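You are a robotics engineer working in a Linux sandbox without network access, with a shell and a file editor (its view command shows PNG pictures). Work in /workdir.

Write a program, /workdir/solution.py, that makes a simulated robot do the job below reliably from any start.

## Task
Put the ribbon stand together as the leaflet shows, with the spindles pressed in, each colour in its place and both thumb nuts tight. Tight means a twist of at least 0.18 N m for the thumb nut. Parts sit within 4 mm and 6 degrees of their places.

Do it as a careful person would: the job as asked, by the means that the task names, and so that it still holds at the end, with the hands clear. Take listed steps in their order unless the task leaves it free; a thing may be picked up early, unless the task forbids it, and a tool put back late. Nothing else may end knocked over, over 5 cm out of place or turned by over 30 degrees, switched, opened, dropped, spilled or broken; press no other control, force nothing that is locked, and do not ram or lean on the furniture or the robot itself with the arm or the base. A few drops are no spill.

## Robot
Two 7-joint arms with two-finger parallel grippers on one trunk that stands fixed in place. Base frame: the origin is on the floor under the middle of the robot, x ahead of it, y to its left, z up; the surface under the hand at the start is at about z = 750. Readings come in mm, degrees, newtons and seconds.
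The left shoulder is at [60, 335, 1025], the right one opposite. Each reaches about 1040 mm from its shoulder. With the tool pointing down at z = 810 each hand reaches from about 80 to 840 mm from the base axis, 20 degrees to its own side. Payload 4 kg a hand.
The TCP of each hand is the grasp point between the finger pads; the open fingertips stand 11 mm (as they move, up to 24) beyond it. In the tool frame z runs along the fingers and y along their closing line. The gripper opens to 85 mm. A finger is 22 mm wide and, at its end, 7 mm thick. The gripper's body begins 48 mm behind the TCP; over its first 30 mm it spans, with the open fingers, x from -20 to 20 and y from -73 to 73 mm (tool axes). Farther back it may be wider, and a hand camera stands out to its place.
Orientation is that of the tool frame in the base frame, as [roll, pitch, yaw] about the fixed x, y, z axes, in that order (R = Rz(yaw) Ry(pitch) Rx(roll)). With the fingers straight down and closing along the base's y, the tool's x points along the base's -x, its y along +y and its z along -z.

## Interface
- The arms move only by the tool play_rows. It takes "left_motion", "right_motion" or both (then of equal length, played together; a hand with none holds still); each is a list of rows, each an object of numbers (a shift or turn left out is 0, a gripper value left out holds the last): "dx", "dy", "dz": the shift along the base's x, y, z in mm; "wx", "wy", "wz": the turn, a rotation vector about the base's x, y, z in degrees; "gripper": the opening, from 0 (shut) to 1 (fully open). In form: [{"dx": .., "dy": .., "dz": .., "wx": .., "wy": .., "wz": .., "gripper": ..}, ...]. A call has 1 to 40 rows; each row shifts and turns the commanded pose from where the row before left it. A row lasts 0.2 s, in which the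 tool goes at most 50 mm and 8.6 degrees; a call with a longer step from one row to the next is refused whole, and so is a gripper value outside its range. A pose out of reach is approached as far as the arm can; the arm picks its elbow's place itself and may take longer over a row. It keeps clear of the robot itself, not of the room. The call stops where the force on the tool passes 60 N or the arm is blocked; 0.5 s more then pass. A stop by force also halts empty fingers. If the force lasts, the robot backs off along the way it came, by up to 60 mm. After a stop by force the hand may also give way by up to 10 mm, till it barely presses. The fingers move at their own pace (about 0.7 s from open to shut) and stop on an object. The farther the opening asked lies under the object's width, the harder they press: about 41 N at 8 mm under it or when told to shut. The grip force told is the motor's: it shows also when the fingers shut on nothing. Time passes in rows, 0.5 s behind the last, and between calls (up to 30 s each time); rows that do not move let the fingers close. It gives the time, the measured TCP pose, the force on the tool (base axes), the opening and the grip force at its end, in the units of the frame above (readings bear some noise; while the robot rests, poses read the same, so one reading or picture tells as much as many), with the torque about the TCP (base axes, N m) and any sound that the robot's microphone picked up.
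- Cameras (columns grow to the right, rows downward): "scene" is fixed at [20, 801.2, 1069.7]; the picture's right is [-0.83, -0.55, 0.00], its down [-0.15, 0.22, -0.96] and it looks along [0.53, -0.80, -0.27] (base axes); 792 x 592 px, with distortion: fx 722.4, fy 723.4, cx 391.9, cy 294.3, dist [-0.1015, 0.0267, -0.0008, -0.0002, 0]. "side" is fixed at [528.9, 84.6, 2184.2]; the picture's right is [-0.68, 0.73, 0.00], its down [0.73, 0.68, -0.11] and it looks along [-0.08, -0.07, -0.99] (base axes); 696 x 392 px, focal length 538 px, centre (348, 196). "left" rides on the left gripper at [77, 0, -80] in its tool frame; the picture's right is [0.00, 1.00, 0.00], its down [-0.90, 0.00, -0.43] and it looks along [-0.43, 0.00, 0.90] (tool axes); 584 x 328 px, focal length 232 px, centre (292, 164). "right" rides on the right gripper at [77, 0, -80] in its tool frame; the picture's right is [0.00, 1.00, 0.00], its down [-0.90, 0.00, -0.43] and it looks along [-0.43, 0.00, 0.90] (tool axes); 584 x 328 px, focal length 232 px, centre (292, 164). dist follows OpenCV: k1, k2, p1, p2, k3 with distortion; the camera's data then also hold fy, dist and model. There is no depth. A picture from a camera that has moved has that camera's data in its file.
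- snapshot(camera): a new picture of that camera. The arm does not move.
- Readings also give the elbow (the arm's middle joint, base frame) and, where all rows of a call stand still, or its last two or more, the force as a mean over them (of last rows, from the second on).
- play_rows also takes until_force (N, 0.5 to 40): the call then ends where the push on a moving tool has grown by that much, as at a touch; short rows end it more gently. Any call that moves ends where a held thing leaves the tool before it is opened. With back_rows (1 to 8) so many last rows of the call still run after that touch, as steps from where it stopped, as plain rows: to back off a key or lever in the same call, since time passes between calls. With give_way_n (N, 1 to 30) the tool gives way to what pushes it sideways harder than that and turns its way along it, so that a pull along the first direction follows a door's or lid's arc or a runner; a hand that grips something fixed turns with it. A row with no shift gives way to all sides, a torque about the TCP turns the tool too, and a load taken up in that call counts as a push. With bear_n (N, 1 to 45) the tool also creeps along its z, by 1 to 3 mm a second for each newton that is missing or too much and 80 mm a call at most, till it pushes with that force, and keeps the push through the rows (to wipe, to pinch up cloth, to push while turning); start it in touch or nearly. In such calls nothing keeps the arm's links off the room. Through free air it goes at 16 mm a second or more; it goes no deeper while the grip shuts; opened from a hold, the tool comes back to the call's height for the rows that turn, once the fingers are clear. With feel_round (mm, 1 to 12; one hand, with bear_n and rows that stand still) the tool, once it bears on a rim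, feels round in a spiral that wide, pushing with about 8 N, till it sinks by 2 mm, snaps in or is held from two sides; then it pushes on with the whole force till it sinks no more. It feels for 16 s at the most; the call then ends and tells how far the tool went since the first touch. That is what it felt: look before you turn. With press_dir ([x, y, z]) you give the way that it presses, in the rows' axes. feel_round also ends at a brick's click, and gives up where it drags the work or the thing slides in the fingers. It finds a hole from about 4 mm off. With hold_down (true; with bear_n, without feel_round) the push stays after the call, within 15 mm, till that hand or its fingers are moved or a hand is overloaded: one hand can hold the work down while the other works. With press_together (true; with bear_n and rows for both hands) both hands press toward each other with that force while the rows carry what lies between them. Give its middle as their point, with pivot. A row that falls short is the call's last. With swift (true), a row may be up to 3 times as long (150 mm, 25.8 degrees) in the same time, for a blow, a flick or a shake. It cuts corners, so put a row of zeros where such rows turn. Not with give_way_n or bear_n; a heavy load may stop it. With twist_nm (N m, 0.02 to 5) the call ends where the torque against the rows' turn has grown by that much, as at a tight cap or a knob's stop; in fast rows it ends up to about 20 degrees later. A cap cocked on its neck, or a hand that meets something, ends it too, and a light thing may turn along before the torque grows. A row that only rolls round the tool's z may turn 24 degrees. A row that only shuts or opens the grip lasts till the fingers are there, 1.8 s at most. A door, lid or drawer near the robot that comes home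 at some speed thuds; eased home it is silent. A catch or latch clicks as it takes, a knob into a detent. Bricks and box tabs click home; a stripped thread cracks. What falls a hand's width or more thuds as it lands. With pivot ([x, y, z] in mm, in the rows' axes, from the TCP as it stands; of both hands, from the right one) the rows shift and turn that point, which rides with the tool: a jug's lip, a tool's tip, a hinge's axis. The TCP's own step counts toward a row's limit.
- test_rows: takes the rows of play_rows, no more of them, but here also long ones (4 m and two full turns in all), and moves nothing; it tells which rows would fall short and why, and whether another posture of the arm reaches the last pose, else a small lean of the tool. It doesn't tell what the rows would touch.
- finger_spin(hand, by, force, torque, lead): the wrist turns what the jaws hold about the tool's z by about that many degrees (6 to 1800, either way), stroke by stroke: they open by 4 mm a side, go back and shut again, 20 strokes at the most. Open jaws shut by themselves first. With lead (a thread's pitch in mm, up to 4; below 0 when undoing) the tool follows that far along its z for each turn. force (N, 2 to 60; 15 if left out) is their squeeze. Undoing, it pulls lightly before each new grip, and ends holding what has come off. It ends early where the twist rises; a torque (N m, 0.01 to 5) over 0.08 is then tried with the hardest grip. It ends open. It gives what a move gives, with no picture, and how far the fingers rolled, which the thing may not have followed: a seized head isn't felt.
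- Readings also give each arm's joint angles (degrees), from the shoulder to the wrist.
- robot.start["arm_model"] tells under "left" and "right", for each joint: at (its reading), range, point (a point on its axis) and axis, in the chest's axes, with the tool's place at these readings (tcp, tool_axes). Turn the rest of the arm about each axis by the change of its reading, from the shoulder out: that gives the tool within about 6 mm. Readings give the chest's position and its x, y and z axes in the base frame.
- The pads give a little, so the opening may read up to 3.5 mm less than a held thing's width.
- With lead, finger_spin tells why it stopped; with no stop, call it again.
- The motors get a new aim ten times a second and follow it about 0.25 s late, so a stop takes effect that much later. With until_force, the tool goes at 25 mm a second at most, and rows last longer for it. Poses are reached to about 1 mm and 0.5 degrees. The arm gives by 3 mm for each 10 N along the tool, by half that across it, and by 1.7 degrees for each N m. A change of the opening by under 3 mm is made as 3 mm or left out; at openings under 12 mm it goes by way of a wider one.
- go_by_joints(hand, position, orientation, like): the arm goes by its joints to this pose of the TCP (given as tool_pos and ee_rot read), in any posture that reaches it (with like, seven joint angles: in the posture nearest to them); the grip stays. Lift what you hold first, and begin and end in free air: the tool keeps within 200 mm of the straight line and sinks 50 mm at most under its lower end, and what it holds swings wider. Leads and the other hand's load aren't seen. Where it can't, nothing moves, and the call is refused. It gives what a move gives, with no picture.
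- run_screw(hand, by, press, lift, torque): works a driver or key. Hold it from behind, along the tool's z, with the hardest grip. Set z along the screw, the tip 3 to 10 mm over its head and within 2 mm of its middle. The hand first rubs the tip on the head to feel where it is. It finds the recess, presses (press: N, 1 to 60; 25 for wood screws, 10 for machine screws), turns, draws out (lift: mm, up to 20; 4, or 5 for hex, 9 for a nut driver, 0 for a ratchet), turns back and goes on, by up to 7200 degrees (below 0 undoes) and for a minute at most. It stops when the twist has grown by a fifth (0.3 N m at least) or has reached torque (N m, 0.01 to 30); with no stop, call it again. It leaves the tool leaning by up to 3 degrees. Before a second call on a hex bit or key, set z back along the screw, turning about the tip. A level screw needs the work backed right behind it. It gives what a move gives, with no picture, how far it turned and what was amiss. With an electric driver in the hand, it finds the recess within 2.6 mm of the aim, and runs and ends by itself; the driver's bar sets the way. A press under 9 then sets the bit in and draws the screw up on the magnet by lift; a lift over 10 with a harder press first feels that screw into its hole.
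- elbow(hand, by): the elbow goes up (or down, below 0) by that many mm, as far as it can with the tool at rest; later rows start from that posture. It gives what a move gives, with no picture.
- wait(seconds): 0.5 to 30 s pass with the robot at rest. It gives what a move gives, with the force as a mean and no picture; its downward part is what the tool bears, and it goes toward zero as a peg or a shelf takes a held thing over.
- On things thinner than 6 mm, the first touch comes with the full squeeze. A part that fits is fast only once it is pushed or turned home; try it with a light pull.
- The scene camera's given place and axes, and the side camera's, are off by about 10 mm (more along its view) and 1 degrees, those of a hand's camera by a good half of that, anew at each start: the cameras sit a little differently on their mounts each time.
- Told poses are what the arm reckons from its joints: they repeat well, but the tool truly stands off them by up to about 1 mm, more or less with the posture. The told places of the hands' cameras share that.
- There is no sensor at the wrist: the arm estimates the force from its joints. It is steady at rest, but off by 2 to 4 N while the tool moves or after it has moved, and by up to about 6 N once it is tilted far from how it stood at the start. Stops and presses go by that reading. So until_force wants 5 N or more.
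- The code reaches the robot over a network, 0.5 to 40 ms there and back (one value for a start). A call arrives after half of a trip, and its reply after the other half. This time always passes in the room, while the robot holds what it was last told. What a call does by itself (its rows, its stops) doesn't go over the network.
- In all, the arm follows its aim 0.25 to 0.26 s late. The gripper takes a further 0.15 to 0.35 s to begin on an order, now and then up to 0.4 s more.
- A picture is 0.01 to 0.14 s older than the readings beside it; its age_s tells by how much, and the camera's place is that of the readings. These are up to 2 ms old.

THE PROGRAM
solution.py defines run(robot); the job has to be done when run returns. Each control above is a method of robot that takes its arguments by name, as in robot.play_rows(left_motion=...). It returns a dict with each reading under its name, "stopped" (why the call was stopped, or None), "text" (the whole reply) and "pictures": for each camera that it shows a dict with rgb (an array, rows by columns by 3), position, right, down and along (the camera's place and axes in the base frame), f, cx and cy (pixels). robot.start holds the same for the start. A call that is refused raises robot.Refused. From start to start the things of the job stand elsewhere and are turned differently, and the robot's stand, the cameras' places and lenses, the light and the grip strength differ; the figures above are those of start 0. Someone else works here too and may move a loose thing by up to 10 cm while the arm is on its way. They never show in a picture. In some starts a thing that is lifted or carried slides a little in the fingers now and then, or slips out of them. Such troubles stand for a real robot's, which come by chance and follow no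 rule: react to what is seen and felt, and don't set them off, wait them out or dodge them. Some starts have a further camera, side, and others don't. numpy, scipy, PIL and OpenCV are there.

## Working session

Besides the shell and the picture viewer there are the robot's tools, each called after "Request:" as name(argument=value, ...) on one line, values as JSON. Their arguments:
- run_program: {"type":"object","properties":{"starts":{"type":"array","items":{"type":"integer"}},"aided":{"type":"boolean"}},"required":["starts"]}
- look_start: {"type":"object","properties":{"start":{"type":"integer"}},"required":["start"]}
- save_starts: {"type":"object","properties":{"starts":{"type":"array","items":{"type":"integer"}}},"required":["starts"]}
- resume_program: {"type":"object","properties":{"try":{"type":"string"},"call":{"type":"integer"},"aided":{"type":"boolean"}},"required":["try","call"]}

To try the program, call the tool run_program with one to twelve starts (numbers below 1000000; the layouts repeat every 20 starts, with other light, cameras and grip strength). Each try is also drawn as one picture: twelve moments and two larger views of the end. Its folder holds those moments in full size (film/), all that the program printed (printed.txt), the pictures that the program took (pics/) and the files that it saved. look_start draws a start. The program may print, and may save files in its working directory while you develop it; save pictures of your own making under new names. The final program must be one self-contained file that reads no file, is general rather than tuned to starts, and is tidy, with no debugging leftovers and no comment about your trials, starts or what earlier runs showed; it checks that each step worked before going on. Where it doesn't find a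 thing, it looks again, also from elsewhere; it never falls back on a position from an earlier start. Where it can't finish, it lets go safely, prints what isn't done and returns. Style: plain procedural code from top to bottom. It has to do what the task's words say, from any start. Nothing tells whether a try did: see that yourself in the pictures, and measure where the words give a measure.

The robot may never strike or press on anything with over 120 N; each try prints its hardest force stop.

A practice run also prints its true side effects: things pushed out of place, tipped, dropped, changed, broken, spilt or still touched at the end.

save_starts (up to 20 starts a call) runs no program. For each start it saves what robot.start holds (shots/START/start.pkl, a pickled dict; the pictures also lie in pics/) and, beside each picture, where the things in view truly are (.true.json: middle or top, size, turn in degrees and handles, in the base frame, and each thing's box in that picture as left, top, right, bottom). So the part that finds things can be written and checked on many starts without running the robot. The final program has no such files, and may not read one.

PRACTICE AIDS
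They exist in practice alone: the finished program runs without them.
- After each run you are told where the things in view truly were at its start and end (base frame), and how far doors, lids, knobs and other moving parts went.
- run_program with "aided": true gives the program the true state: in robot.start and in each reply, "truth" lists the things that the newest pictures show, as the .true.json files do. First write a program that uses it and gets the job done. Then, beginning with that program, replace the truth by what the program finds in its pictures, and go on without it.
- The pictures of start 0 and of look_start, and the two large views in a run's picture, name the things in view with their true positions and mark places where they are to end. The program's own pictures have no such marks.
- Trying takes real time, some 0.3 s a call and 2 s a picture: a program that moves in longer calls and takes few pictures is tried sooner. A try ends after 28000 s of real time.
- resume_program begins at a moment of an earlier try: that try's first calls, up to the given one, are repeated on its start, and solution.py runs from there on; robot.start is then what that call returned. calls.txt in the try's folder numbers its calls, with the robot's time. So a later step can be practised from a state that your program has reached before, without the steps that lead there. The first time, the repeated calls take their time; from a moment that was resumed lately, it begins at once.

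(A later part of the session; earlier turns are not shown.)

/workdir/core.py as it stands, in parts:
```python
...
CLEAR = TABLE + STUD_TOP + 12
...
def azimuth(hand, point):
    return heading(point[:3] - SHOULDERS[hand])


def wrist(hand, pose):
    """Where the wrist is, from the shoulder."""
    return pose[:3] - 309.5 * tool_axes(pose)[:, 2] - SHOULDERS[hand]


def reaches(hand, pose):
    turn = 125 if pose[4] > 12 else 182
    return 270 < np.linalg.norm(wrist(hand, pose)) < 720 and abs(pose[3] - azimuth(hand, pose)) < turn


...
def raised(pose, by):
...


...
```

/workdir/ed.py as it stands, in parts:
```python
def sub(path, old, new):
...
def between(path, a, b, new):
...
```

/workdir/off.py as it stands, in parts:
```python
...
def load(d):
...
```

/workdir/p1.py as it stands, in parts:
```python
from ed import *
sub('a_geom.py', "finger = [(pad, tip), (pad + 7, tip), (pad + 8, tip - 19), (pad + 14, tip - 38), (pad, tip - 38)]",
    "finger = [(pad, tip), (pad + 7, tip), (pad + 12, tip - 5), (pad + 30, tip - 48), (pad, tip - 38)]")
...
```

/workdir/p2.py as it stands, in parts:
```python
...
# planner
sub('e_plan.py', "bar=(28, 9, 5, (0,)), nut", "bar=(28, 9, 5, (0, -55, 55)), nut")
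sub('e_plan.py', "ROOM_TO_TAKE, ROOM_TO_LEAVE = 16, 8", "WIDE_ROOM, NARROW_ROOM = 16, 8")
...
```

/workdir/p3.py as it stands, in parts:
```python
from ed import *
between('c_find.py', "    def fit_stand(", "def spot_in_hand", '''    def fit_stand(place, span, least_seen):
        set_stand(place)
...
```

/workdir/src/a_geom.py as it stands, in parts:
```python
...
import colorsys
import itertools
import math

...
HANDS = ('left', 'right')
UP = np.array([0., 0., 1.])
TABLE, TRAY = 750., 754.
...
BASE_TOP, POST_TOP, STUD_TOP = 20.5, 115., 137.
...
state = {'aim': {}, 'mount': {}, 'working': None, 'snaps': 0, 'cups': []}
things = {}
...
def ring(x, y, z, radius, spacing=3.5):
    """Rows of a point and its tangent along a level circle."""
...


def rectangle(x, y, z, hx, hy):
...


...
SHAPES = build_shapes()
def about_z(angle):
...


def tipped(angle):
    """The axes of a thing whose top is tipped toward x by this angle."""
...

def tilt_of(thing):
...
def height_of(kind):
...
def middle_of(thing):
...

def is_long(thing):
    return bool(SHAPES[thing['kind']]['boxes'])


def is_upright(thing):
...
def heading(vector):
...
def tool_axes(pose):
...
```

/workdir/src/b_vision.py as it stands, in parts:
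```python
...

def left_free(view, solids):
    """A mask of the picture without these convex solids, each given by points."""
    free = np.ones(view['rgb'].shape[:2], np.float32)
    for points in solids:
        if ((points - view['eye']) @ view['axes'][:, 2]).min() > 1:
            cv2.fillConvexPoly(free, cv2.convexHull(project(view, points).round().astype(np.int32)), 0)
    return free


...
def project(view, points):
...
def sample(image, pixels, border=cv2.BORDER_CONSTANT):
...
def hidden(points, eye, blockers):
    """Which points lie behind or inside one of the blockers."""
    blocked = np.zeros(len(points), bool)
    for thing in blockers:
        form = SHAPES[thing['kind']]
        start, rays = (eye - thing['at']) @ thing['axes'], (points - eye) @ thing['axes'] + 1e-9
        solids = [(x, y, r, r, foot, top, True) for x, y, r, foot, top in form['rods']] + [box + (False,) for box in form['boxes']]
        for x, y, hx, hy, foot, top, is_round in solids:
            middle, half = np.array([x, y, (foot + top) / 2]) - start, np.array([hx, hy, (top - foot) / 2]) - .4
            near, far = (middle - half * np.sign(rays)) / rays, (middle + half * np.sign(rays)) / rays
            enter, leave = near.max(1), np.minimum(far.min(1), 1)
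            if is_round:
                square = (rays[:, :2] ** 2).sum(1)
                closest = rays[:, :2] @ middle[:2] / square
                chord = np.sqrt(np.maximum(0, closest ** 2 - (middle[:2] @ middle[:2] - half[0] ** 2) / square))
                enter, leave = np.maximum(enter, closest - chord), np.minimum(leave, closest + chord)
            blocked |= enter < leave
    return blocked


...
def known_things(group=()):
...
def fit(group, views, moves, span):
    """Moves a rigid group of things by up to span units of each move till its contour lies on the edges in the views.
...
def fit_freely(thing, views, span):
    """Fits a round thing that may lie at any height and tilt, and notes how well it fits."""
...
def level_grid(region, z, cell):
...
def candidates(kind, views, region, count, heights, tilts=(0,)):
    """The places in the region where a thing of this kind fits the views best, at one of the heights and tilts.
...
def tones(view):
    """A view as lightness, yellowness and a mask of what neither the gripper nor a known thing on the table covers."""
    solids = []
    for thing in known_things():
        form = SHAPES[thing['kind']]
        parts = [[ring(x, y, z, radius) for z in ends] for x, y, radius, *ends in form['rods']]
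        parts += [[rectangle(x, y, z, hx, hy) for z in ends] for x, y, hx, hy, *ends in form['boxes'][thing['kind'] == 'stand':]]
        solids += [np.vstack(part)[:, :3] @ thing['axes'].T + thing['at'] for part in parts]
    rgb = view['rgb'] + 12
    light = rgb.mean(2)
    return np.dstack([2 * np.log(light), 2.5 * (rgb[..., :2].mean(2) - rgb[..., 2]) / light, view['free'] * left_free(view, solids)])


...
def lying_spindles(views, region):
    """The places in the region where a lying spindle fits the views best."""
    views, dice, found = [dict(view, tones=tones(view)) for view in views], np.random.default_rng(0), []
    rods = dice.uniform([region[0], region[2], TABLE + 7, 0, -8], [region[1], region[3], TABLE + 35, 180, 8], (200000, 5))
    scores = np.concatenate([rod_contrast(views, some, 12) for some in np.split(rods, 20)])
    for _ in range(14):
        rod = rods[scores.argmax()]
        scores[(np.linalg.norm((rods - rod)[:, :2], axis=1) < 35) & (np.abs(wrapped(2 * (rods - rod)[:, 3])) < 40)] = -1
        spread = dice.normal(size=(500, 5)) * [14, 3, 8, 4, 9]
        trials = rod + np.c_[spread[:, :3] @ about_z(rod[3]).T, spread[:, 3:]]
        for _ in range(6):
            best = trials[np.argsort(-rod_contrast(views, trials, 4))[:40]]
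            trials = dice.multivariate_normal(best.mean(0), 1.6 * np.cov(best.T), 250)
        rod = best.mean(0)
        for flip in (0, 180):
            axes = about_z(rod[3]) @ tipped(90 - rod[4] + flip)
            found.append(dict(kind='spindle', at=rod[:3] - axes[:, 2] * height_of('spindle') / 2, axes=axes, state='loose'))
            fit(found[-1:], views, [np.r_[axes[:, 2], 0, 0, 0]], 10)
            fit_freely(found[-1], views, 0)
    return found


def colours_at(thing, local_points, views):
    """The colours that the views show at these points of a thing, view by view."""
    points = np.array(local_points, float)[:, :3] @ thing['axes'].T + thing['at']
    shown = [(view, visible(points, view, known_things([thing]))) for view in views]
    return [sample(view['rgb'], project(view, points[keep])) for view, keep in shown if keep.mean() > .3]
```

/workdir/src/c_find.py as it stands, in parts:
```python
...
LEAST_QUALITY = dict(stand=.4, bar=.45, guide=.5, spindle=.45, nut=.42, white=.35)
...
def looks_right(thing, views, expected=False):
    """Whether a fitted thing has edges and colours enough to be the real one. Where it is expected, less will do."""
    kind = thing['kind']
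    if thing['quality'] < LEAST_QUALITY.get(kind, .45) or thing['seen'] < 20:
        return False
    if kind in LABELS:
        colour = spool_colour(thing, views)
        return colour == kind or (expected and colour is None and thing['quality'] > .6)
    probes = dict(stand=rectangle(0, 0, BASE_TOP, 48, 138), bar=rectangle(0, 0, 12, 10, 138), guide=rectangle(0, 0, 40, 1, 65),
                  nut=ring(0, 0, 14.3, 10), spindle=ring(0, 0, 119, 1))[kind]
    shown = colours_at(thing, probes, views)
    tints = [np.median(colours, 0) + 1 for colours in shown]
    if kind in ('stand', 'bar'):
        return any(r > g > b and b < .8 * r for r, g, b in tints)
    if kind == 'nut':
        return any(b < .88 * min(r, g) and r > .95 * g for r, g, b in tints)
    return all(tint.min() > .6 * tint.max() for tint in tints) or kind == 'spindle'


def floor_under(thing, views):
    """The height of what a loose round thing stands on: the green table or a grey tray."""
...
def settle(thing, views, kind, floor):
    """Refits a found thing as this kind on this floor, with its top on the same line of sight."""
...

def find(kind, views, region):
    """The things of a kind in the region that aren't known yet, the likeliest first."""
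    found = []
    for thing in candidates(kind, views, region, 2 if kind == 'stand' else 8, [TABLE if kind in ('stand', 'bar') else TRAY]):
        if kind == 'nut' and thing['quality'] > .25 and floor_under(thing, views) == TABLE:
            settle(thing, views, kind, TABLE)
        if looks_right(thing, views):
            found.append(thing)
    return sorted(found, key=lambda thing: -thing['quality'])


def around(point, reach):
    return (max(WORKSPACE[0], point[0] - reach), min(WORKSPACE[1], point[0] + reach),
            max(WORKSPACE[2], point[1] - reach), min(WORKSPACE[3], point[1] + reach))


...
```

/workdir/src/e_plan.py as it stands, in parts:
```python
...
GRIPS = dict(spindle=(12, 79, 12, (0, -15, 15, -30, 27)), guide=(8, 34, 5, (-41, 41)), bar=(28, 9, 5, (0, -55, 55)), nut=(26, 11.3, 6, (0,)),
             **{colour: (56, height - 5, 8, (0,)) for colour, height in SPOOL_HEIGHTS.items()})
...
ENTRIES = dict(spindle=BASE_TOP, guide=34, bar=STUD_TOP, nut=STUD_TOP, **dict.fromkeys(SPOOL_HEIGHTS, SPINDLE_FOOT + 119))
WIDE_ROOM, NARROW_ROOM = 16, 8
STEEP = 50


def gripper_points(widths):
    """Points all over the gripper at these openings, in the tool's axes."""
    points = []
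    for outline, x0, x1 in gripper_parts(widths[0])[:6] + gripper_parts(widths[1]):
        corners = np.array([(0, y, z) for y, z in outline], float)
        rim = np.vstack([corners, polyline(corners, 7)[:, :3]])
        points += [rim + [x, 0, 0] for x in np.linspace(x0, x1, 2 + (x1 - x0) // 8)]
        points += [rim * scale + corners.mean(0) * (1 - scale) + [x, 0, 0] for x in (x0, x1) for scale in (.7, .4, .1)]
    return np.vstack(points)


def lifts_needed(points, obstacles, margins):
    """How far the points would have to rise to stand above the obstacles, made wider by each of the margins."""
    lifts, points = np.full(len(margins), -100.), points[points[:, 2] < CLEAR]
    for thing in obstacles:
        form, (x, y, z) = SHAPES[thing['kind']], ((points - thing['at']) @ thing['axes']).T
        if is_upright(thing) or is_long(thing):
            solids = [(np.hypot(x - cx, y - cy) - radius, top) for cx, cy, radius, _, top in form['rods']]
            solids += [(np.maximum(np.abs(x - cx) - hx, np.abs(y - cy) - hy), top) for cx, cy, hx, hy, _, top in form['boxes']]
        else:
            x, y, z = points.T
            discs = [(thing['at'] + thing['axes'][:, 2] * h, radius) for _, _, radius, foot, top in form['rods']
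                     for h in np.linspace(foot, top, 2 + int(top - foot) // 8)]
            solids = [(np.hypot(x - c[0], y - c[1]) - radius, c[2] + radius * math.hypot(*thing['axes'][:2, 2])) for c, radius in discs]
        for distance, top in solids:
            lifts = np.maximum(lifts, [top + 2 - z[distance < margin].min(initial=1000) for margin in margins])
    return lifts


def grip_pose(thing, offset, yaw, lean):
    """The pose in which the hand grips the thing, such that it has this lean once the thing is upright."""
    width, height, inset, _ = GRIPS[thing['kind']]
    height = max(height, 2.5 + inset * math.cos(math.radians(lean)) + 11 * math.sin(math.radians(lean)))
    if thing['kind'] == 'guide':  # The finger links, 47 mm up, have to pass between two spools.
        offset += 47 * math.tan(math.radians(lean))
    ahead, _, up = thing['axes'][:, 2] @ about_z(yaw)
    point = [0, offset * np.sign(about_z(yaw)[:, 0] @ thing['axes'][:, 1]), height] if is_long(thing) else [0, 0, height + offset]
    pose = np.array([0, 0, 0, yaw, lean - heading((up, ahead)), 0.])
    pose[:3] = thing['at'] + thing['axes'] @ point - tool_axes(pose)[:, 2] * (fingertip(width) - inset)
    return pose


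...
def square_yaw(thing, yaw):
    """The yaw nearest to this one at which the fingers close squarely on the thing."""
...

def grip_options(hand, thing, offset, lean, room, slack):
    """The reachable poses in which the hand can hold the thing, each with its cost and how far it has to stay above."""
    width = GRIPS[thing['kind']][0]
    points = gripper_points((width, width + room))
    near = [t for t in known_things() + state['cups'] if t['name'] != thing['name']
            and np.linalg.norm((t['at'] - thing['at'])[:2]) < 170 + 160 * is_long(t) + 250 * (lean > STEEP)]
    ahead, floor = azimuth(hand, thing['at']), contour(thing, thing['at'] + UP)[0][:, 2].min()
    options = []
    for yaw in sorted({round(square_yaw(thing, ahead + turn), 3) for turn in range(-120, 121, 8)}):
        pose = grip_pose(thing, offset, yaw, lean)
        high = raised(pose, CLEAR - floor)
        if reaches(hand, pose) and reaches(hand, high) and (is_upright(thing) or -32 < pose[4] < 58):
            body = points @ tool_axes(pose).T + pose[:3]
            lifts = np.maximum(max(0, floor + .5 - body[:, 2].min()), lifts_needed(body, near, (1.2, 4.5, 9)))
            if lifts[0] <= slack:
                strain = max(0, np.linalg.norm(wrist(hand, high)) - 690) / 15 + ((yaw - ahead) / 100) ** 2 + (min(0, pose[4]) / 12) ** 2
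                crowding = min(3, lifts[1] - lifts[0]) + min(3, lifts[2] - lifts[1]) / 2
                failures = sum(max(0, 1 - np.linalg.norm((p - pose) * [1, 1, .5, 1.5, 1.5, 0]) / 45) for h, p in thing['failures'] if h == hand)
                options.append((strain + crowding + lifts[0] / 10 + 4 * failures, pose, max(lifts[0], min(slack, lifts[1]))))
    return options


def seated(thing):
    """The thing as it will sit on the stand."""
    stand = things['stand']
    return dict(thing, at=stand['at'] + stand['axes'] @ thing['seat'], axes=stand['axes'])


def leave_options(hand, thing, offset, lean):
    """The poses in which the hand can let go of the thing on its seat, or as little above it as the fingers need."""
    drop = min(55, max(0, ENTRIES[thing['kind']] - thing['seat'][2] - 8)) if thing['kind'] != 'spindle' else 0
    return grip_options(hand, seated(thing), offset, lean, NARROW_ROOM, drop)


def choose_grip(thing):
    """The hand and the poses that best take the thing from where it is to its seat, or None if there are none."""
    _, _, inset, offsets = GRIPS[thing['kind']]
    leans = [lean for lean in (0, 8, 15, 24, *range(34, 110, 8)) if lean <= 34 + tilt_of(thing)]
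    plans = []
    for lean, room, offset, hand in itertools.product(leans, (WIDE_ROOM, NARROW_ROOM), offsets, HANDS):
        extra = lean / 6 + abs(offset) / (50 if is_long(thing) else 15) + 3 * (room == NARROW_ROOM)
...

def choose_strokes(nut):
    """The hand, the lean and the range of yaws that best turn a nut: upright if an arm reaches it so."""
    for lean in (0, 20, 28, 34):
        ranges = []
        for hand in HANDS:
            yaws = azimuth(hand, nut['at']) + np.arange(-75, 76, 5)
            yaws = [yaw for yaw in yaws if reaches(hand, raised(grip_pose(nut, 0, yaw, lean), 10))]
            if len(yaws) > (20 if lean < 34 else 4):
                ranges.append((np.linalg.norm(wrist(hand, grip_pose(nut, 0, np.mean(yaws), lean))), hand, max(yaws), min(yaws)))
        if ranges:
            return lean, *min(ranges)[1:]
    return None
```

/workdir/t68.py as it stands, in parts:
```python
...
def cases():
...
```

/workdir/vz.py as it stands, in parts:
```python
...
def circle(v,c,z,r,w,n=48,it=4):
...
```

View /workdir/v/a.png

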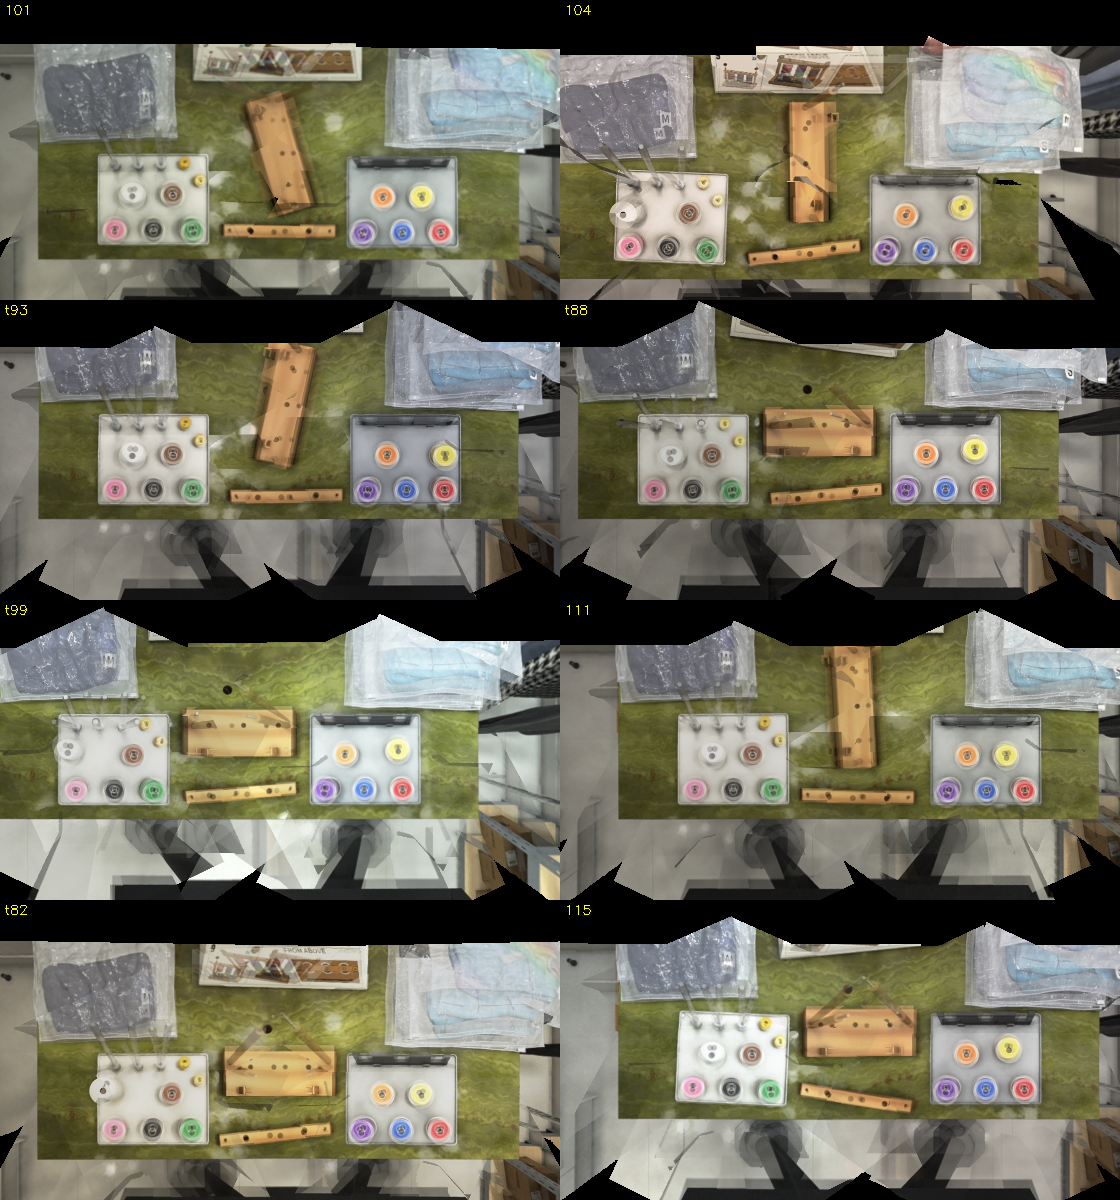

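```bash
cd /workdir && python - <<'EOF'
from ed import *
sub('a_geom.py','''def is_long(thing):''','''def solids(thing):
    """The convex parts of a thing, each given by points on it."""
    form = SHAPES[thing['kind']]
    parts = [[rectangle(x, y, z, hx, hy) for z in ends] for x, y, hx, hy, *ends in form['boxes']]
    parts += [[ring(x, y, z, radius) for z in ends] for x, y, radius, *ends in form['rods']]
    return [np.vstack(part)[:, :3] @ thing['axes'].T + thing['at'] for part in parts]


def bottom_and_top(thing):
    heights = np.vstack(solids(thing))[:, 2]
    return heights.min(), heights.max()


def is_long(thing):''')
between('b_vision.py','''    solids = []
    for thing in known_things():''','''    rgb = view['rgb'] + 12''','''    covers = [solid for thing in known_things() for solid in solids(thing)[thing['kind'] == 'stand':]]
''')
sub('b_vision.py',"view['free'] * left_free(view, solids)])","view['free'] * left_free(view, covers)])")
sub('b_vision.py','''def left_free(view, solids):''','''def left_free(view, covers):''')
sub('b_vision.py','''    for points in solids:
        if ((points''','''    for points in covers:
        if ((points''')
sub('b_vision.py','''        solids = [(x, y, r, r, foot, top, True) for x, y, r, foot, top in form['rods']] + [box + (False,) for box in form['boxes']]
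        for x, y, hx, hy, foot, top, is_round in solids:''','''        parts = [(x, y, r, r, foot, top, True) for x, y, r, foot, top in form['rods']] + [box + (False,) for box in form['boxes']]
        for x, y, hx, hy, foot, top, is_round in parts:''')
sub('b_vision.py','''            axes = about_z(rod[3]) @ tipped(90 - rod[4] + flip)
            found.append(dict(kind='spindle', at=rod[:3] - axes[:, 2] * height_of('spindle') / 2, axes=axes, state='loose'))
            fit(found[-1:], views, [np.r_[axes[:, 2], 0, 0, 0]], 10)
            fit_freely(found[-1], views, 0)
    return found''','''            axes = about_z(rod[3]) @ tipped(90 - rod[4] + flip)
            for back in height_of('spindle') / 2 + np.array([-18, 0, 18]):
                found.append(dict(kind='spindle', at=rod[:3] - axes[:, 2] * back, axes=axes, state='loose'))
                fit(found[-1:], views, [np.r_[axes[:, 2], 0, 0, 0]], 10)
                fit_freely(found[-1], views, 0)
    return found


def bare_places(views):
    """The roomiest places on the green table, away from its edges and from all that is on it."""
    grid, green, seen = level_grid((260, 900, -720, 850), TABLE + 1, 5), 0, 0
    for view in views:
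        (r, g, b), free = np.moveaxis(sample(view['rgb'], project(view, grid)), 2, 0), sample(view['free'], project(view, grid))
        green, seen = green + free * (b < .75 * g) * (r < 1.15 * g), seen + free
    taken = hidden(grid.reshape(-1, 3) + 8 * UP, grid.mean((0, 1)) + 50000 * UP, known_things()).reshape(seen.shape)
    bare = cv2.medianBlur(((green > .4 * seen) & ~taken).astype(np.uint8), 3)
    room, places = 5 * cv2.distanceTransform(np.pad(bare, 1), cv2.DIST_L2, 5)[1:-1, 1:-1], []
    while room.max() > 50:
        i, j = np.unravel_index(room.argmax(), room.shape)
        places.append(grid[i, j] - UP)
        cv2.circle(room, (int(j), int(i)), 16, 0, -1)
    return places''')

between('c_find.py','def find(kind, views, region)','def around(','''def find(kind, views, region, floors=None):
    """The upright things of a kind in the region that aren't known yet, the likeliest first."""
    found = candidates(kind, views, region, 2 if kind == 'stand' else 10, floors or [TABLE if kind in ('stand', 'bar') else TRAY])
    for thing in found:
        if kind == 'nut' and thing['quality'] > .25 and floor_under(thing, views) == TABLE:
            settle(thing, views, kind, TABLE)
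    return likeliest(found, views)


def find_fallen(kind, views, region):
    """The things of a kind in the region that lean, lie or stand on the stand's base, the likeliest first."""
    found = find(kind, views, region, [TABLE + BASE_TOP])
    if kind == 'spindle':
        found += lying_spindles(views, region)
    elif not SHAPES[kind]['boxes']:
        found += candidates(kind, views, region, 6, TRAY + height_of(kind) / 2 + np.array([5, 15, 25, 35]), (10, 28, 46, 64))
    return likeliest(found, views)


def likeliest(found, views):
    """Those of the found things that look right and don't coincide with a known thing, the best fitting first."""
    known = [middle_of(thing) for thing in known_things()]
    found = [thing for thing in found if all(np.linalg.norm(middle_of(thing) - middle) > 15 for middle in known)]
    return sorted((thing for thing in found if looks_right(thing, views)), key=lambda thing: -thing['quality'] * thing['seen'] ** .3)


''')
sub('c_find.py',"""    if thing['quality'] < LEAST_QUALITY.get(kind, .45) or thing['seen'] < 20:""","""    if thing['quality'] < LEAST_QUALITY.get(kind, .45) - .12 * (expected and not is_upright(thing)) or thing['seen'] < 20:""")

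# planner
between('e_plan.py','''        if is_upright(thing) or is_long(thing):
            solids''','def grip_pose','''        if is_upright(thing) or is_long(thing):
            parts = [(np.hypot(x - cx, y - cy) - radius, top) for cx, cy, radius, _, top in form['rods']]
            parts += [(np.maximum(np.abs(x - cx) - hx, np.abs(y - cy) - hy), top) for cx, cy, hx, hy, _, top in form['boxes']]
        else:
            x, y, z = points.T
            discs = [(thing['at'] + thing['axes'][:, 2] * h, radius) for _, _, radius, foot, top in form['rods']
                     for h in np.linspace(foot, top, 2 + int(top - foot) // 8)]
            parts = [(np.hypot(x - c[0], y - c[1]) - radius, c[2] + radius * math.hypot(*thing['axes'][:2, 2])) for c, radius in discs]
        for distance, top in parts:
            lifts = np.maximum(lifts, [top + 2 - z[distance < margin].min(initial=1000) for margin in margins])
    return lifts


''')
sub('e_plan.py',"STEEP = 50\n","LEAST_LEAN, MOST_LEAN = -37, 66\n")
between('e_plan.py','def grip_options','def choose_strokes','''def grip_options(hand, thing, offset, lean, room, slack):
    """The reachable poses in which the hand can hold the thing, each with its cost and how far it has to stay above."""
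    width = GRIPS[thing['kind']][0]
    points = gripper_points((width, width + room))
    near = [t for t in known_things() + state['cups'] if t['name'] != thing['name'] and np.linalg.norm((t['at'] - thing['at'])[:2]) < 380]
    ahead, floor = azimuth(hand, thing['at']), bottom_and_top(thing)[0]
    options = []
    for yaw in sorted({round(square_yaw(thing, ahead + turn), 3) for turn in range(-120, 121, 8)}):
        pose = grip_pose(thing, offset, yaw, lean)
        high = raised(pose, CLEAR - floor)
        if LEAST_LEAN < pose[4] < MOST_LEAN and reaches(hand, pose) and reaches(hand, high):
            body = points @ tool_axes(pose).T + pose[:3]
            lifts = np.maximum(max(0, floor + .5 - body[:, 2].min()), lifts_needed(body, near, (1.2, 4.5, 9)))
            if lifts[0] <= slack:
                strain = max(0, np.linalg.norm(wrist(hand, high)) - 690) / 15 + ((yaw - ahead) / 100) ** 2 + abs(pose[4]) / 12
                crowding = min(3, lifts[1] - lifts[0]) + min(3, lifts[2] - lifts[1]) / 2
                failures = sum(max(0, 1 - np.linalg.norm((p - pose) * [1, 1, .5, 1.5, 1.5, 0]) / 45) for h, p in thing['failures'] if h == hand)
                options.append((strain + crowding + lifts[0] / 10 + 4 * failures, pose, max(lifts[0], min(slack, lifts[1]))))
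    return options


def seated(thing):
    """The thing as it will sit on the stand."""
    stand = things['stand']
    return dict(thing, at=stand['at'] + stand['axes'] @ thing['seat'], axes=stand['axes'])


def seat_options(hand, thing, offset, lean):
    """The poses in which the hand can let go of the thing on its seat, or as little above it as the fingers need."""
    drop = min(55, max(0, ENTRIES[thing['kind']] - thing['seat'][2] - 8)) if thing['kind'] != 'spindle' else 0
    usable = 0 <= lean <= (MOST_LEAN if thing['kind'] == 'spindle' else 34)
    return grip_options(hand, seated(thing), offset, lean, NARROW_ROOM, drop) if usable else []


def free_options(hand, thing, offset, lean, room):
    """The poses in which the hand can take the thing where it is. A tilted one may be held nearer to the fingertips."""
    return grip_options(hand, thing, offset, lean, room, 0 if is_upright(thing) else GRIPS[thing['kind']][2] - 3.5)


def choose_grip(thing, goal=None):
    """The hand and the poses that best take the thing to a goal on the table, or else to its seat. None if there are none."""
    leans = [0, 8, 15, 24, 34]
    if not is_upright(thing):
        leans = [lean + side * tilt_of(thing) for lean in (0, 12, -12, 24, -24, 36, -34, 50) for side in (1, -1)]
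    plans = []
    for lean, room, offset, hand in itertools.product(leans, (WIDE_ROOM, NARROW_ROOM), GRIPS[thing['kind']][3], HANDS):
        extra = abs(offset) / (50 if is_long(thing) else 15) + 3 * (room == NARROW_ROOM)
        if plans and extra + is_upright(thing) * lean / 6 > min(plan['cost'] for plan in plans):
            continue
        takes, leaves = free_options(hand, thing, offset, lean, room), []
        if takes:
            leaves = free_options(hand, goal, offset, lean, WIDE_ROOM) if goal else seat_options(hand, thing, offset, lean)
        plans += [dict(hand=hand, offset=offset, lean=lean, room=room, take=raised(take, rise), rise=rise, leave=leave, drop=drop, goal=goal,
                       cost=take_cost + leave_cost + extra + abs(take[3] - leave[3]) / 150)
                  for (take_cost, take, rise), (leave_cost, leave, drop) in itertools.product(takes, leaves)]
    return min(plans, key=lambda plan: plan['cost'], default=None)


def choose_detour(thing):
    """A plan that lays the thing on a bare place of the table from which it can be brought to its seat, or None."""
    lying = thing['kind'] == 'spindle' and not is_upright(thing)
    places = sorted(bare_places(state['survey']), key=lambda place: np.linalg.norm(place - thing['at']))
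    for place, turn in itertools.product(places, (90, -90, 135, -135, 45, -45) if lying else (90,)):
        goal = dict(thing, at=place, axes=about_z(turn) @ tipped(93 * lying), failures=[])
        goal['at'] = place + (place - middle_of(goal)) * [1, 1, 0] + (TABLE - bottom_and_top(goal)[0]) * UP
        plan = choose_grip(thing, goal)
        if plan and choose_grip(goal):
            return plan
    return None


''')
EOF
./build.sh; cat > t70.py <<'EOF'
from t68 import *
for tag,name,th,P in cases():
    s=load_=pickle.load(open('runs/018_start'+tag[:2]+'/shots.pkl','rb')); state['survey']=[V(p) for p in s[:8]]
    f=lambda p:f"{p['hand']} off {p['offset']} lean {p['lean']:.0f} room {p['room']} take {p['take'][3:5].round()} rise {p['rise']:.1f} leave {p['leave'][3:5].round()} drop {p['drop']:.0f} cost {p['cost']:.1f}"
    t0=time.time(); p=choose_grip(th); out='direct '+f(p) if p else ''
    if not p:
        p=choose_detour(th); out=f"DETOUR {p['goal']['at'].round()} "+f(p) if p else 'NONE '+str([x[:2].tolist() for x in bare_places(state['survey'])])
    print(tag,name,f"tilt {tilt_of(th):.0f} head {heading(th['axes'][:,2]):.0f}",th['at'].round(),f'{time.time()-t0:.0f}s',out,flush=True)
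EOF
python t70.py
```

```text
80#10 spindle 1 tilt 93 head -100 [710. 221. 761.] 2s direct left off -15 lean 59 room 16 take [-100.  -34.] rise 8.0 leave [-4. 59.] drop 0 cost 13.0
81#28 yellow tilt 0 head -27 [568.  31. 772.] 0s direct right off 0 lean 0 room 16 take [36. -0.] rise 0.0 leave [36.  0.] drop 0 cost 0.0
82#10 spindle 1 tilt 92 head 106 [504. 322. 766.] 6s DETOUR [650. 166. 762.] left off -15 lean 80 room 16 take [106. -12.] rise 5.4 leave [ 90. -13.] drop 6 cost 8.5
82#34 brown tilt 1 head 92 [532. -30. 771.] 0s direct left off 0 lean 0 room 16 take [-78.   1.] rise 0.0 leave [-70.   0.] drop 0 cost 3.4
83#28 green tilt 7 head 88 [456. 191. 758.] 1s direct right off 0 lean 7 room 16 take [88.  0.] rise 0.0 leave [65.  7.] drop 0 cost 1.4
83#34 white tilt 36 head -89 [577. 186. 766.] 1s DETOUR [710. 175. 750.] left off 0 lean 60 room 16 take [-89.  24.] rise 0.0 leave [-46.  60.] drop 0 cost 7.9
85#12 spindle 1 tilt 94 head 87 [505. 267. 765.] 109s NONE [[655.0, -170.0], [655.0, -85.0], [655.0, 175.0], [525.0, 530.0], [410.0, -525.0], [490.0, -530.0], [680.0, -5.0], [680.0, 95.0], [355.0, 550.0]]
87#10 spindle 1 tilt 94 head 106 [624. 310. 765.] 83s NONE [[740.0, -185.0], [745.0, 175.0], [475.0, -525.0], [560.0, -525.0], [585.0, 530.0], [750.0, -45.0], [760.0, 95.0], [455.0, 510.0]]
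87#16 spindle 2 tilt 93 head 79 [574.  -2. 782.] 22s DETOUR [802.  53. 762.] left off -30 lean -81 room 16 take [-101.   12.] rise 7.3 leave [-45.  12.] drop 5 cost 8.0
87#22 spindle 3 tilt 105 head 0 [640. -80. 785.] 63s DETOUR [ 560. -584.  762.] right off 0 lean 117 room 16 take [ 0. 12.] rise 0.5 leave [90. 24.] drop 8 cost 5.9
88#10 spindle 1 tilt 102 head -2 [663. 204. 778.] 61s DETOUR [637. 588. 762.] left off -15 lean 102 room 16 take [-2. -0.] rise 0.0 leave [135.   9.] drop 6 cost 5.9
88#28 orange tilt 0 head 10 [633.  18. 771.] 1s direct left off 0 lean 24 room 16 take [-85.  24.] rise 0.0 leave [-61.  24.] drop 0 cost 4.6
93#14 spindle 2 tilt 95 head 81 [686.  14. 782.] 5s DETOUR [ 670. -134.  762.] left off 15 lean -83 room 16 take [-99.  12.] rise 7.9 leave [-90.  10.] drop 8 cost 9.9
93#26 yellow tilt 32 head -16 [ 598. -230.  767.] 4s NONE [[745.0, 185.0], [750.0, -125.0], [490.0, -475.0], [575.0, -475.0], [595.0, 575.0], [575.0, -65.0], [670.0, -75.0], [665.0, 170.0], [455.0, 600.0], [785.0, 255.0], [535.0, 165.0]]
94#16 spindle 2 tilt 93 head -91 [688.  56. 783.] 76s DETOUR [687. 538. 762.] left off 0 lean -105 room 16 take [ 89. -12.] rise 7.8 leave [-45. -12.] drop 7 cost 8.0
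94#22 spindle 3 tilt 92 head -100 [723.  54. 781.] 105s NONE [[790.0, -140.0], [795.0, 230.0], [600.0, -475.0], [645.0, 580.0], [515.0, -465.0], [800.0, 150.0], [795.0, -60.0], [505.0, 600.0], [785.0, 20.0]]
Still running in the background as job /tmp/bash_jobs.1000/11348e13f82f (pid 7539).
```

```bash
cd /workdir && kill -- -$(cat /tmp/bash_jobs.1000/11348e13f82f/pid); python - <<'EOF'
from ed import *
between('e_plan.py','def lifts_needed','def grip_pose','''def pillars(thing):
    """What a thing puts in the way from above: for each of its parts the middle of its top, level axes, half sides and rounding."""
    form, at, axes = SHAPES[thing['kind']], thing['at'], thing['axes']
    if is_upright(thing) or is_long(thing):
        return ([(at + axes @ [x, y, top], axes[:2, :2], (hx, hy), 0) for x, y, hx, hy, _, top in form['boxes']]
                + [(at + axes @ [x, y, top], np.eye(2), (0, 0), radius) for x, y, radius, _, top in form['rods']])
    return [(at + axes[:, 2] * z + UP * radius * math.hypot(*axes[:2, 2]), np.eye(2), (0, 0), radius)
            for _, _, radius, foot, top in form['rods'] for z in np.linspace(foot, top, 2 + int(top - foot) // 8)]


def lifts_needed(points, obstacles, margins):
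    """How far the points would have to rise to stand above the pillars, made wider by each of the margins."""
    lifts, points = np.zeros(len(margins)), points[points[:, 2].argsort()]
    for top, axes, half, radius in obstacles:
        low = points[:np.searchsorted(points[:, 2], top[2] + 2)]
        distance = np.hypot(*np.maximum(0, np.abs((low - top)[:, :2] @ axes) - half).T) - radius
        if distance.min(initial=1000) < max(margins):
            lifts = np.maximum(lifts, [top[2] + 2 - low[distance < margin, 2].min(initial=1000) for margin in margins])
    return lifts


''')
sub('e_plan.py','''def gripper_points(widths):''','''@functools.cache
def gripper_points(widths):''')
sub('a_geom.py','import itertools\n','import functools\nimport itertools\n')
sub('e_plan.py','''    near = [t for t in known_things() + state['cups'] if t['name'] != thing['name'] and np.linalg.norm((t['at'] - thing['at'])[:2]) < 380]
    ahead, floor = azimuth(hand, thing['at']), bottom_and_top(thing)[0]
''','''    near = [pillar for other in known_things() + state['cups'] if other['name'] != thing['name'] for pillar in pillars(other)
            if np.linalg.norm((pillar[0] - thing['at'])[:2]) - max(pillar[2]) < 140 + pillar[0][2] - TABLE + 2 * abs(lean)]
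    ahead, floor = azimuth(hand, thing['at']), bottom_and_top(thing)[0]
''')
between('e_plan.py','def choose_grip','def choose_strokes','''def ways_to_take(thing):
    """All ways in which a hand can take the thing, the plainest first."""
    leans, ways = [0, 8, 15, 24, 34], []
    if not is_upright(thing):
        leans = [lean + side * tilt_of(thing) for lean in (-34, -24, -12, 0, 12, 24, 36, 50) for side in (1, -1)]
    for lean, room, offset, hand in itertools.product(leans, (WIDE_ROOM, NARROW_ROOM), GRIPS[thing['kind']][3], HANDS):
        extra = abs(offset) / (50 if is_long(thing) else 15) + 3 * (room == NARROW_ROOM)
        ways += [dict(hand=hand, offset=offset, lean=lean, room=room, take=raised(pose, rise), rise=rise, cost=cost + extra)
                 for cost, pose, rise in free_options(hand, thing, offset, lean, room)]
    return sorted(ways, key=lambda way: way['cost'])


def choose_grip(thing, ways, goal=None):
    """The best plan to take the thing in one of these ways to a goal on the table, or else to its seat. None if there is none."""
    best, leaves = None, {}
    for way in ways:
        if best and way['cost'] > best['cost']:
            break
        hand, offset, lean = grip = way['hand'], way['offset'], way['lean']
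        if grip not in leaves:
            leaves[grip] = free_options(hand, goal, offset, lean, WIDE_ROOM) if goal else seat_options(hand, thing, offset, lean)
        for cost, leave, drop in leaves[grip]:
            cost += way['cost'] + abs(way['take'][3] - leave[3]) / 150
            if not best or cost < best['cost']:
                best = dict(way, goal=goal, leave=leave, drop=drop, cost=cost)
    return best


def choose_detour(thing, ways):
    """A plan that lays the thing on a bare place of the table from which it can be brought to its seat, or None."""
    lying = thing['kind'] == 'spindle' and not is_upright(thing)
    places = sorted(bare_places(state['survey']), key=lambda place: np.linalg.norm(place - thing['at']))
    for place, turn in itertools.product(places, (90, -90, 135, -135, 45, -45) if lying else (90,)):
        goal = dict(thing, at=place, axes=about_z(turn) @ tipped(93 * lying), failures=[])
        goal['at'] = place + (place - middle_of(goal)) * [1, 1, 0] + (TABLE - bottom_and_top(goal)[0]) * UP
        plan = choose_grip(thing, ways, goal)
        onward = plan and choose_grip(goal, ways_to_take(goal))
        if onward and onward['cost'] < 16:
            return plan
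    return None


''')
EOF
./build.sh; cat > t70.py <<'EOF'
from t68 import *
from multiprocessing import Pool
import sys
f=lambda p:f"{p['hand']} off {p['offset']} lean {p['lean']:.0f} room {p['room']} take {p['take'][3:5].round()} rise {p['rise']:.1f} leave {p['leave'][3:5].round()} drop {p['drop']:.0f} cost {p['cost']:.1f}"
for tag,name,th,P in cases():
    if sys.argv[1:] and tag not in sys.argv[1:]: continue
    s=pickle.load(open('runs/018_start'+tag[:2]+'/shots.pkl','rb')); state['survey']=[V(p) for p in s[:8]]
    t0=time.time(); W=ways_to_take(th); p=choose_grip(th,W); out='direct '+f(p) if p else ''
    if not p:
        p=choose_detour(th,W); out=f"DETOUR {p['goal']['at'].round()} "+f(p)+'\n        then '+f(choose_grip(p['goal'],ways_to_take(p['goal']))) if p else f'NONE ways {len(W)}'
    print(tag,name,f"tilt {tilt_of(th):.0f} head {heading(th['axes'][:,2]):.0f}",th['at'].round(),f'{time.time()-t0:.0f}s',out,flush=True)
EOF
python t70.py
```

```text
80#10 spindle 1 tilt 93 head -100 [710. 221. 761.] 1s direct left off -15 lean 59 room 16 take [-100.  -34.] rise 8.0 leave [-4. 59.] drop 0 cost 13.0
81#28 yellow tilt 0 head -27 [568.  31. 772.] 0s direct right off 0 lean 0 room 16 take [36. -0.] rise 0.0 leave [36.  0.] drop 0 cost 0.0
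82#10 spindle 1 tilt 92 head 106 [504. 322. 766.] 2s DETOUR [650. 166. 762.] left off -15 lean 80 room 16 take [106. -12.] rise 5.4 leave [ 90. -13.] drop 6 cost 8.5
        then left off -15 lean 59 room 16 take [ 90. -34.] rise 8.1 leave [ 9. 59.] drop 0 cost 11.3
82#34 brown tilt 1 head 92 [532. -30. 771.] 1s direct left off 0 lean 0 room 16 take [-78.   1.] rise 0.0 leave [-70.   0.] drop 0 cost 3.4
83#28 green tilt 7 head 88 [456. 191. 758.] 0s direct right off 0 lean 7 room 16 take [88.  0.] rise 0.0 leave [65.  7.] drop 0 cost 1.4
83#34 white tilt 36 head -89 [577. 186. 766.] 1s DETOUR [710. 175. 750.] left off 0 lean 60 room 16 take [-89.  24.] rise 0.0 leave [-46.  60.] drop 0 cost 7.9
        then left off 0 lean 0 room 16 take [-46.   0.] rise 0.0 leave [-50.   0.] drop 0 cost 1.4
85#12 spindle 1 tilt 94 head 87 [505. 267. 765.] 1s NONE ways 0
87#10 spindle 1 tilt 94 head 106 [624. 310. 765.] 1s NONE ways 0
87#16 spindle 2 tilt 93 head 79 [574.  -2. 782.] 2s DETOUR [802.  53. 762.] left off -30 lean -81 room 16 take [-101.   12.] rise 7.3 leave [-45.  12.] drop 5 cost 8.0
        then left off -15 lean 59 room 16 take [135. -34.] rise 8.1 leave [ 2. 59.] drop 0 cost 13.0
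87#22 spindle 3 tilt 105 head 0 [640. -80. 785.] 5s DETOUR [ 560. -584.  762.] right off 0 lean 117 room 16 take [ 0. 12.] rise 0.5 leave [90. 24.] drop 8 cost 5.9
        then right off -30 lean 59 room 16 take [ 90. -34.] rise 7.3 leave [-0. 59.] drop 0 cost 12.5
88#10 spindle 1 tilt 102 head -2 [663. 204. 778.] 5s DETOUR [637. 588. 762.] left off -15 lean 102 room 16 take [-2. -0.] rise 0.0 leave [135.   9.] drop 6 cost 5.9
        then left off -15 lean 59 room 16 take [135. -34.] rise 8.1 leave [17. 59.] drop 0 cost 11.7
88#28 orange tilt 0 head 10 [633.  18. 771.] 0s direct left off 0 lean 24 room 16 take [-77.  24.] rise 0.0 leave [-61.  24.] drop 0 cost 4.4
93#14 spindle 2 tilt 95 head 81 [686.  14. 782.] 2s DETOUR [ 670. -134.  762.] left off 15 lean -83 room 16 take [-99.  12.] rise 7.9 leave [-90.  10.] drop 8 cost 9.9
        then left off -15 lean 59 room 16 take [ 90. -34.] rise 8.1 leave [21. 59.] drop 0 cost 11.9
93#26 yellow tilt 32 head -16 [ 598. -230.  767.] 0s direct right off 0 lean 32 room 16 take [-16.   0.] rise 4.5 leave [14. 32.] drop 0 cost 6.0
94#16 spindle 2 tilt 93 head -91 [688.  56. 783.] 4s DETOUR [687. 538. 762.] left off 0 lean -105 room 16 take [ 89. -12.] rise 7.8 leave [-45. -12.] drop 7 cost 8.0
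        then left off -15 lean 59 room 16 take [135. -34.] rise 8.1 leave [ 7. 59.] drop 0 cost 11.9
94#22 spindle 3 tilt 92 head -100 [723.  54. 781.] 0s NONE ways 0
99#22 spindle 3 tilt 106 head -19 [643. 146. 786.] 7s DETOUR [ 518. -333.  762.] left off -15 lean 130 room 16 take [-19.  24.] rise 0.0 leave [-45.  37.] drop 8 cost 7.7
        then right off -15 lean 59 room 16 take [-45. -34.] rise 8.1 leave [ 3. 59.] drop 0 cost 10.2
99#34 green tilt 18 head 92 [456. 301. 758.] 0s direct left off 0 lean 6 room 16 take [ 92. -12.] rise 0.0 leave [14.  6.] drop 0 cost 3.1
```

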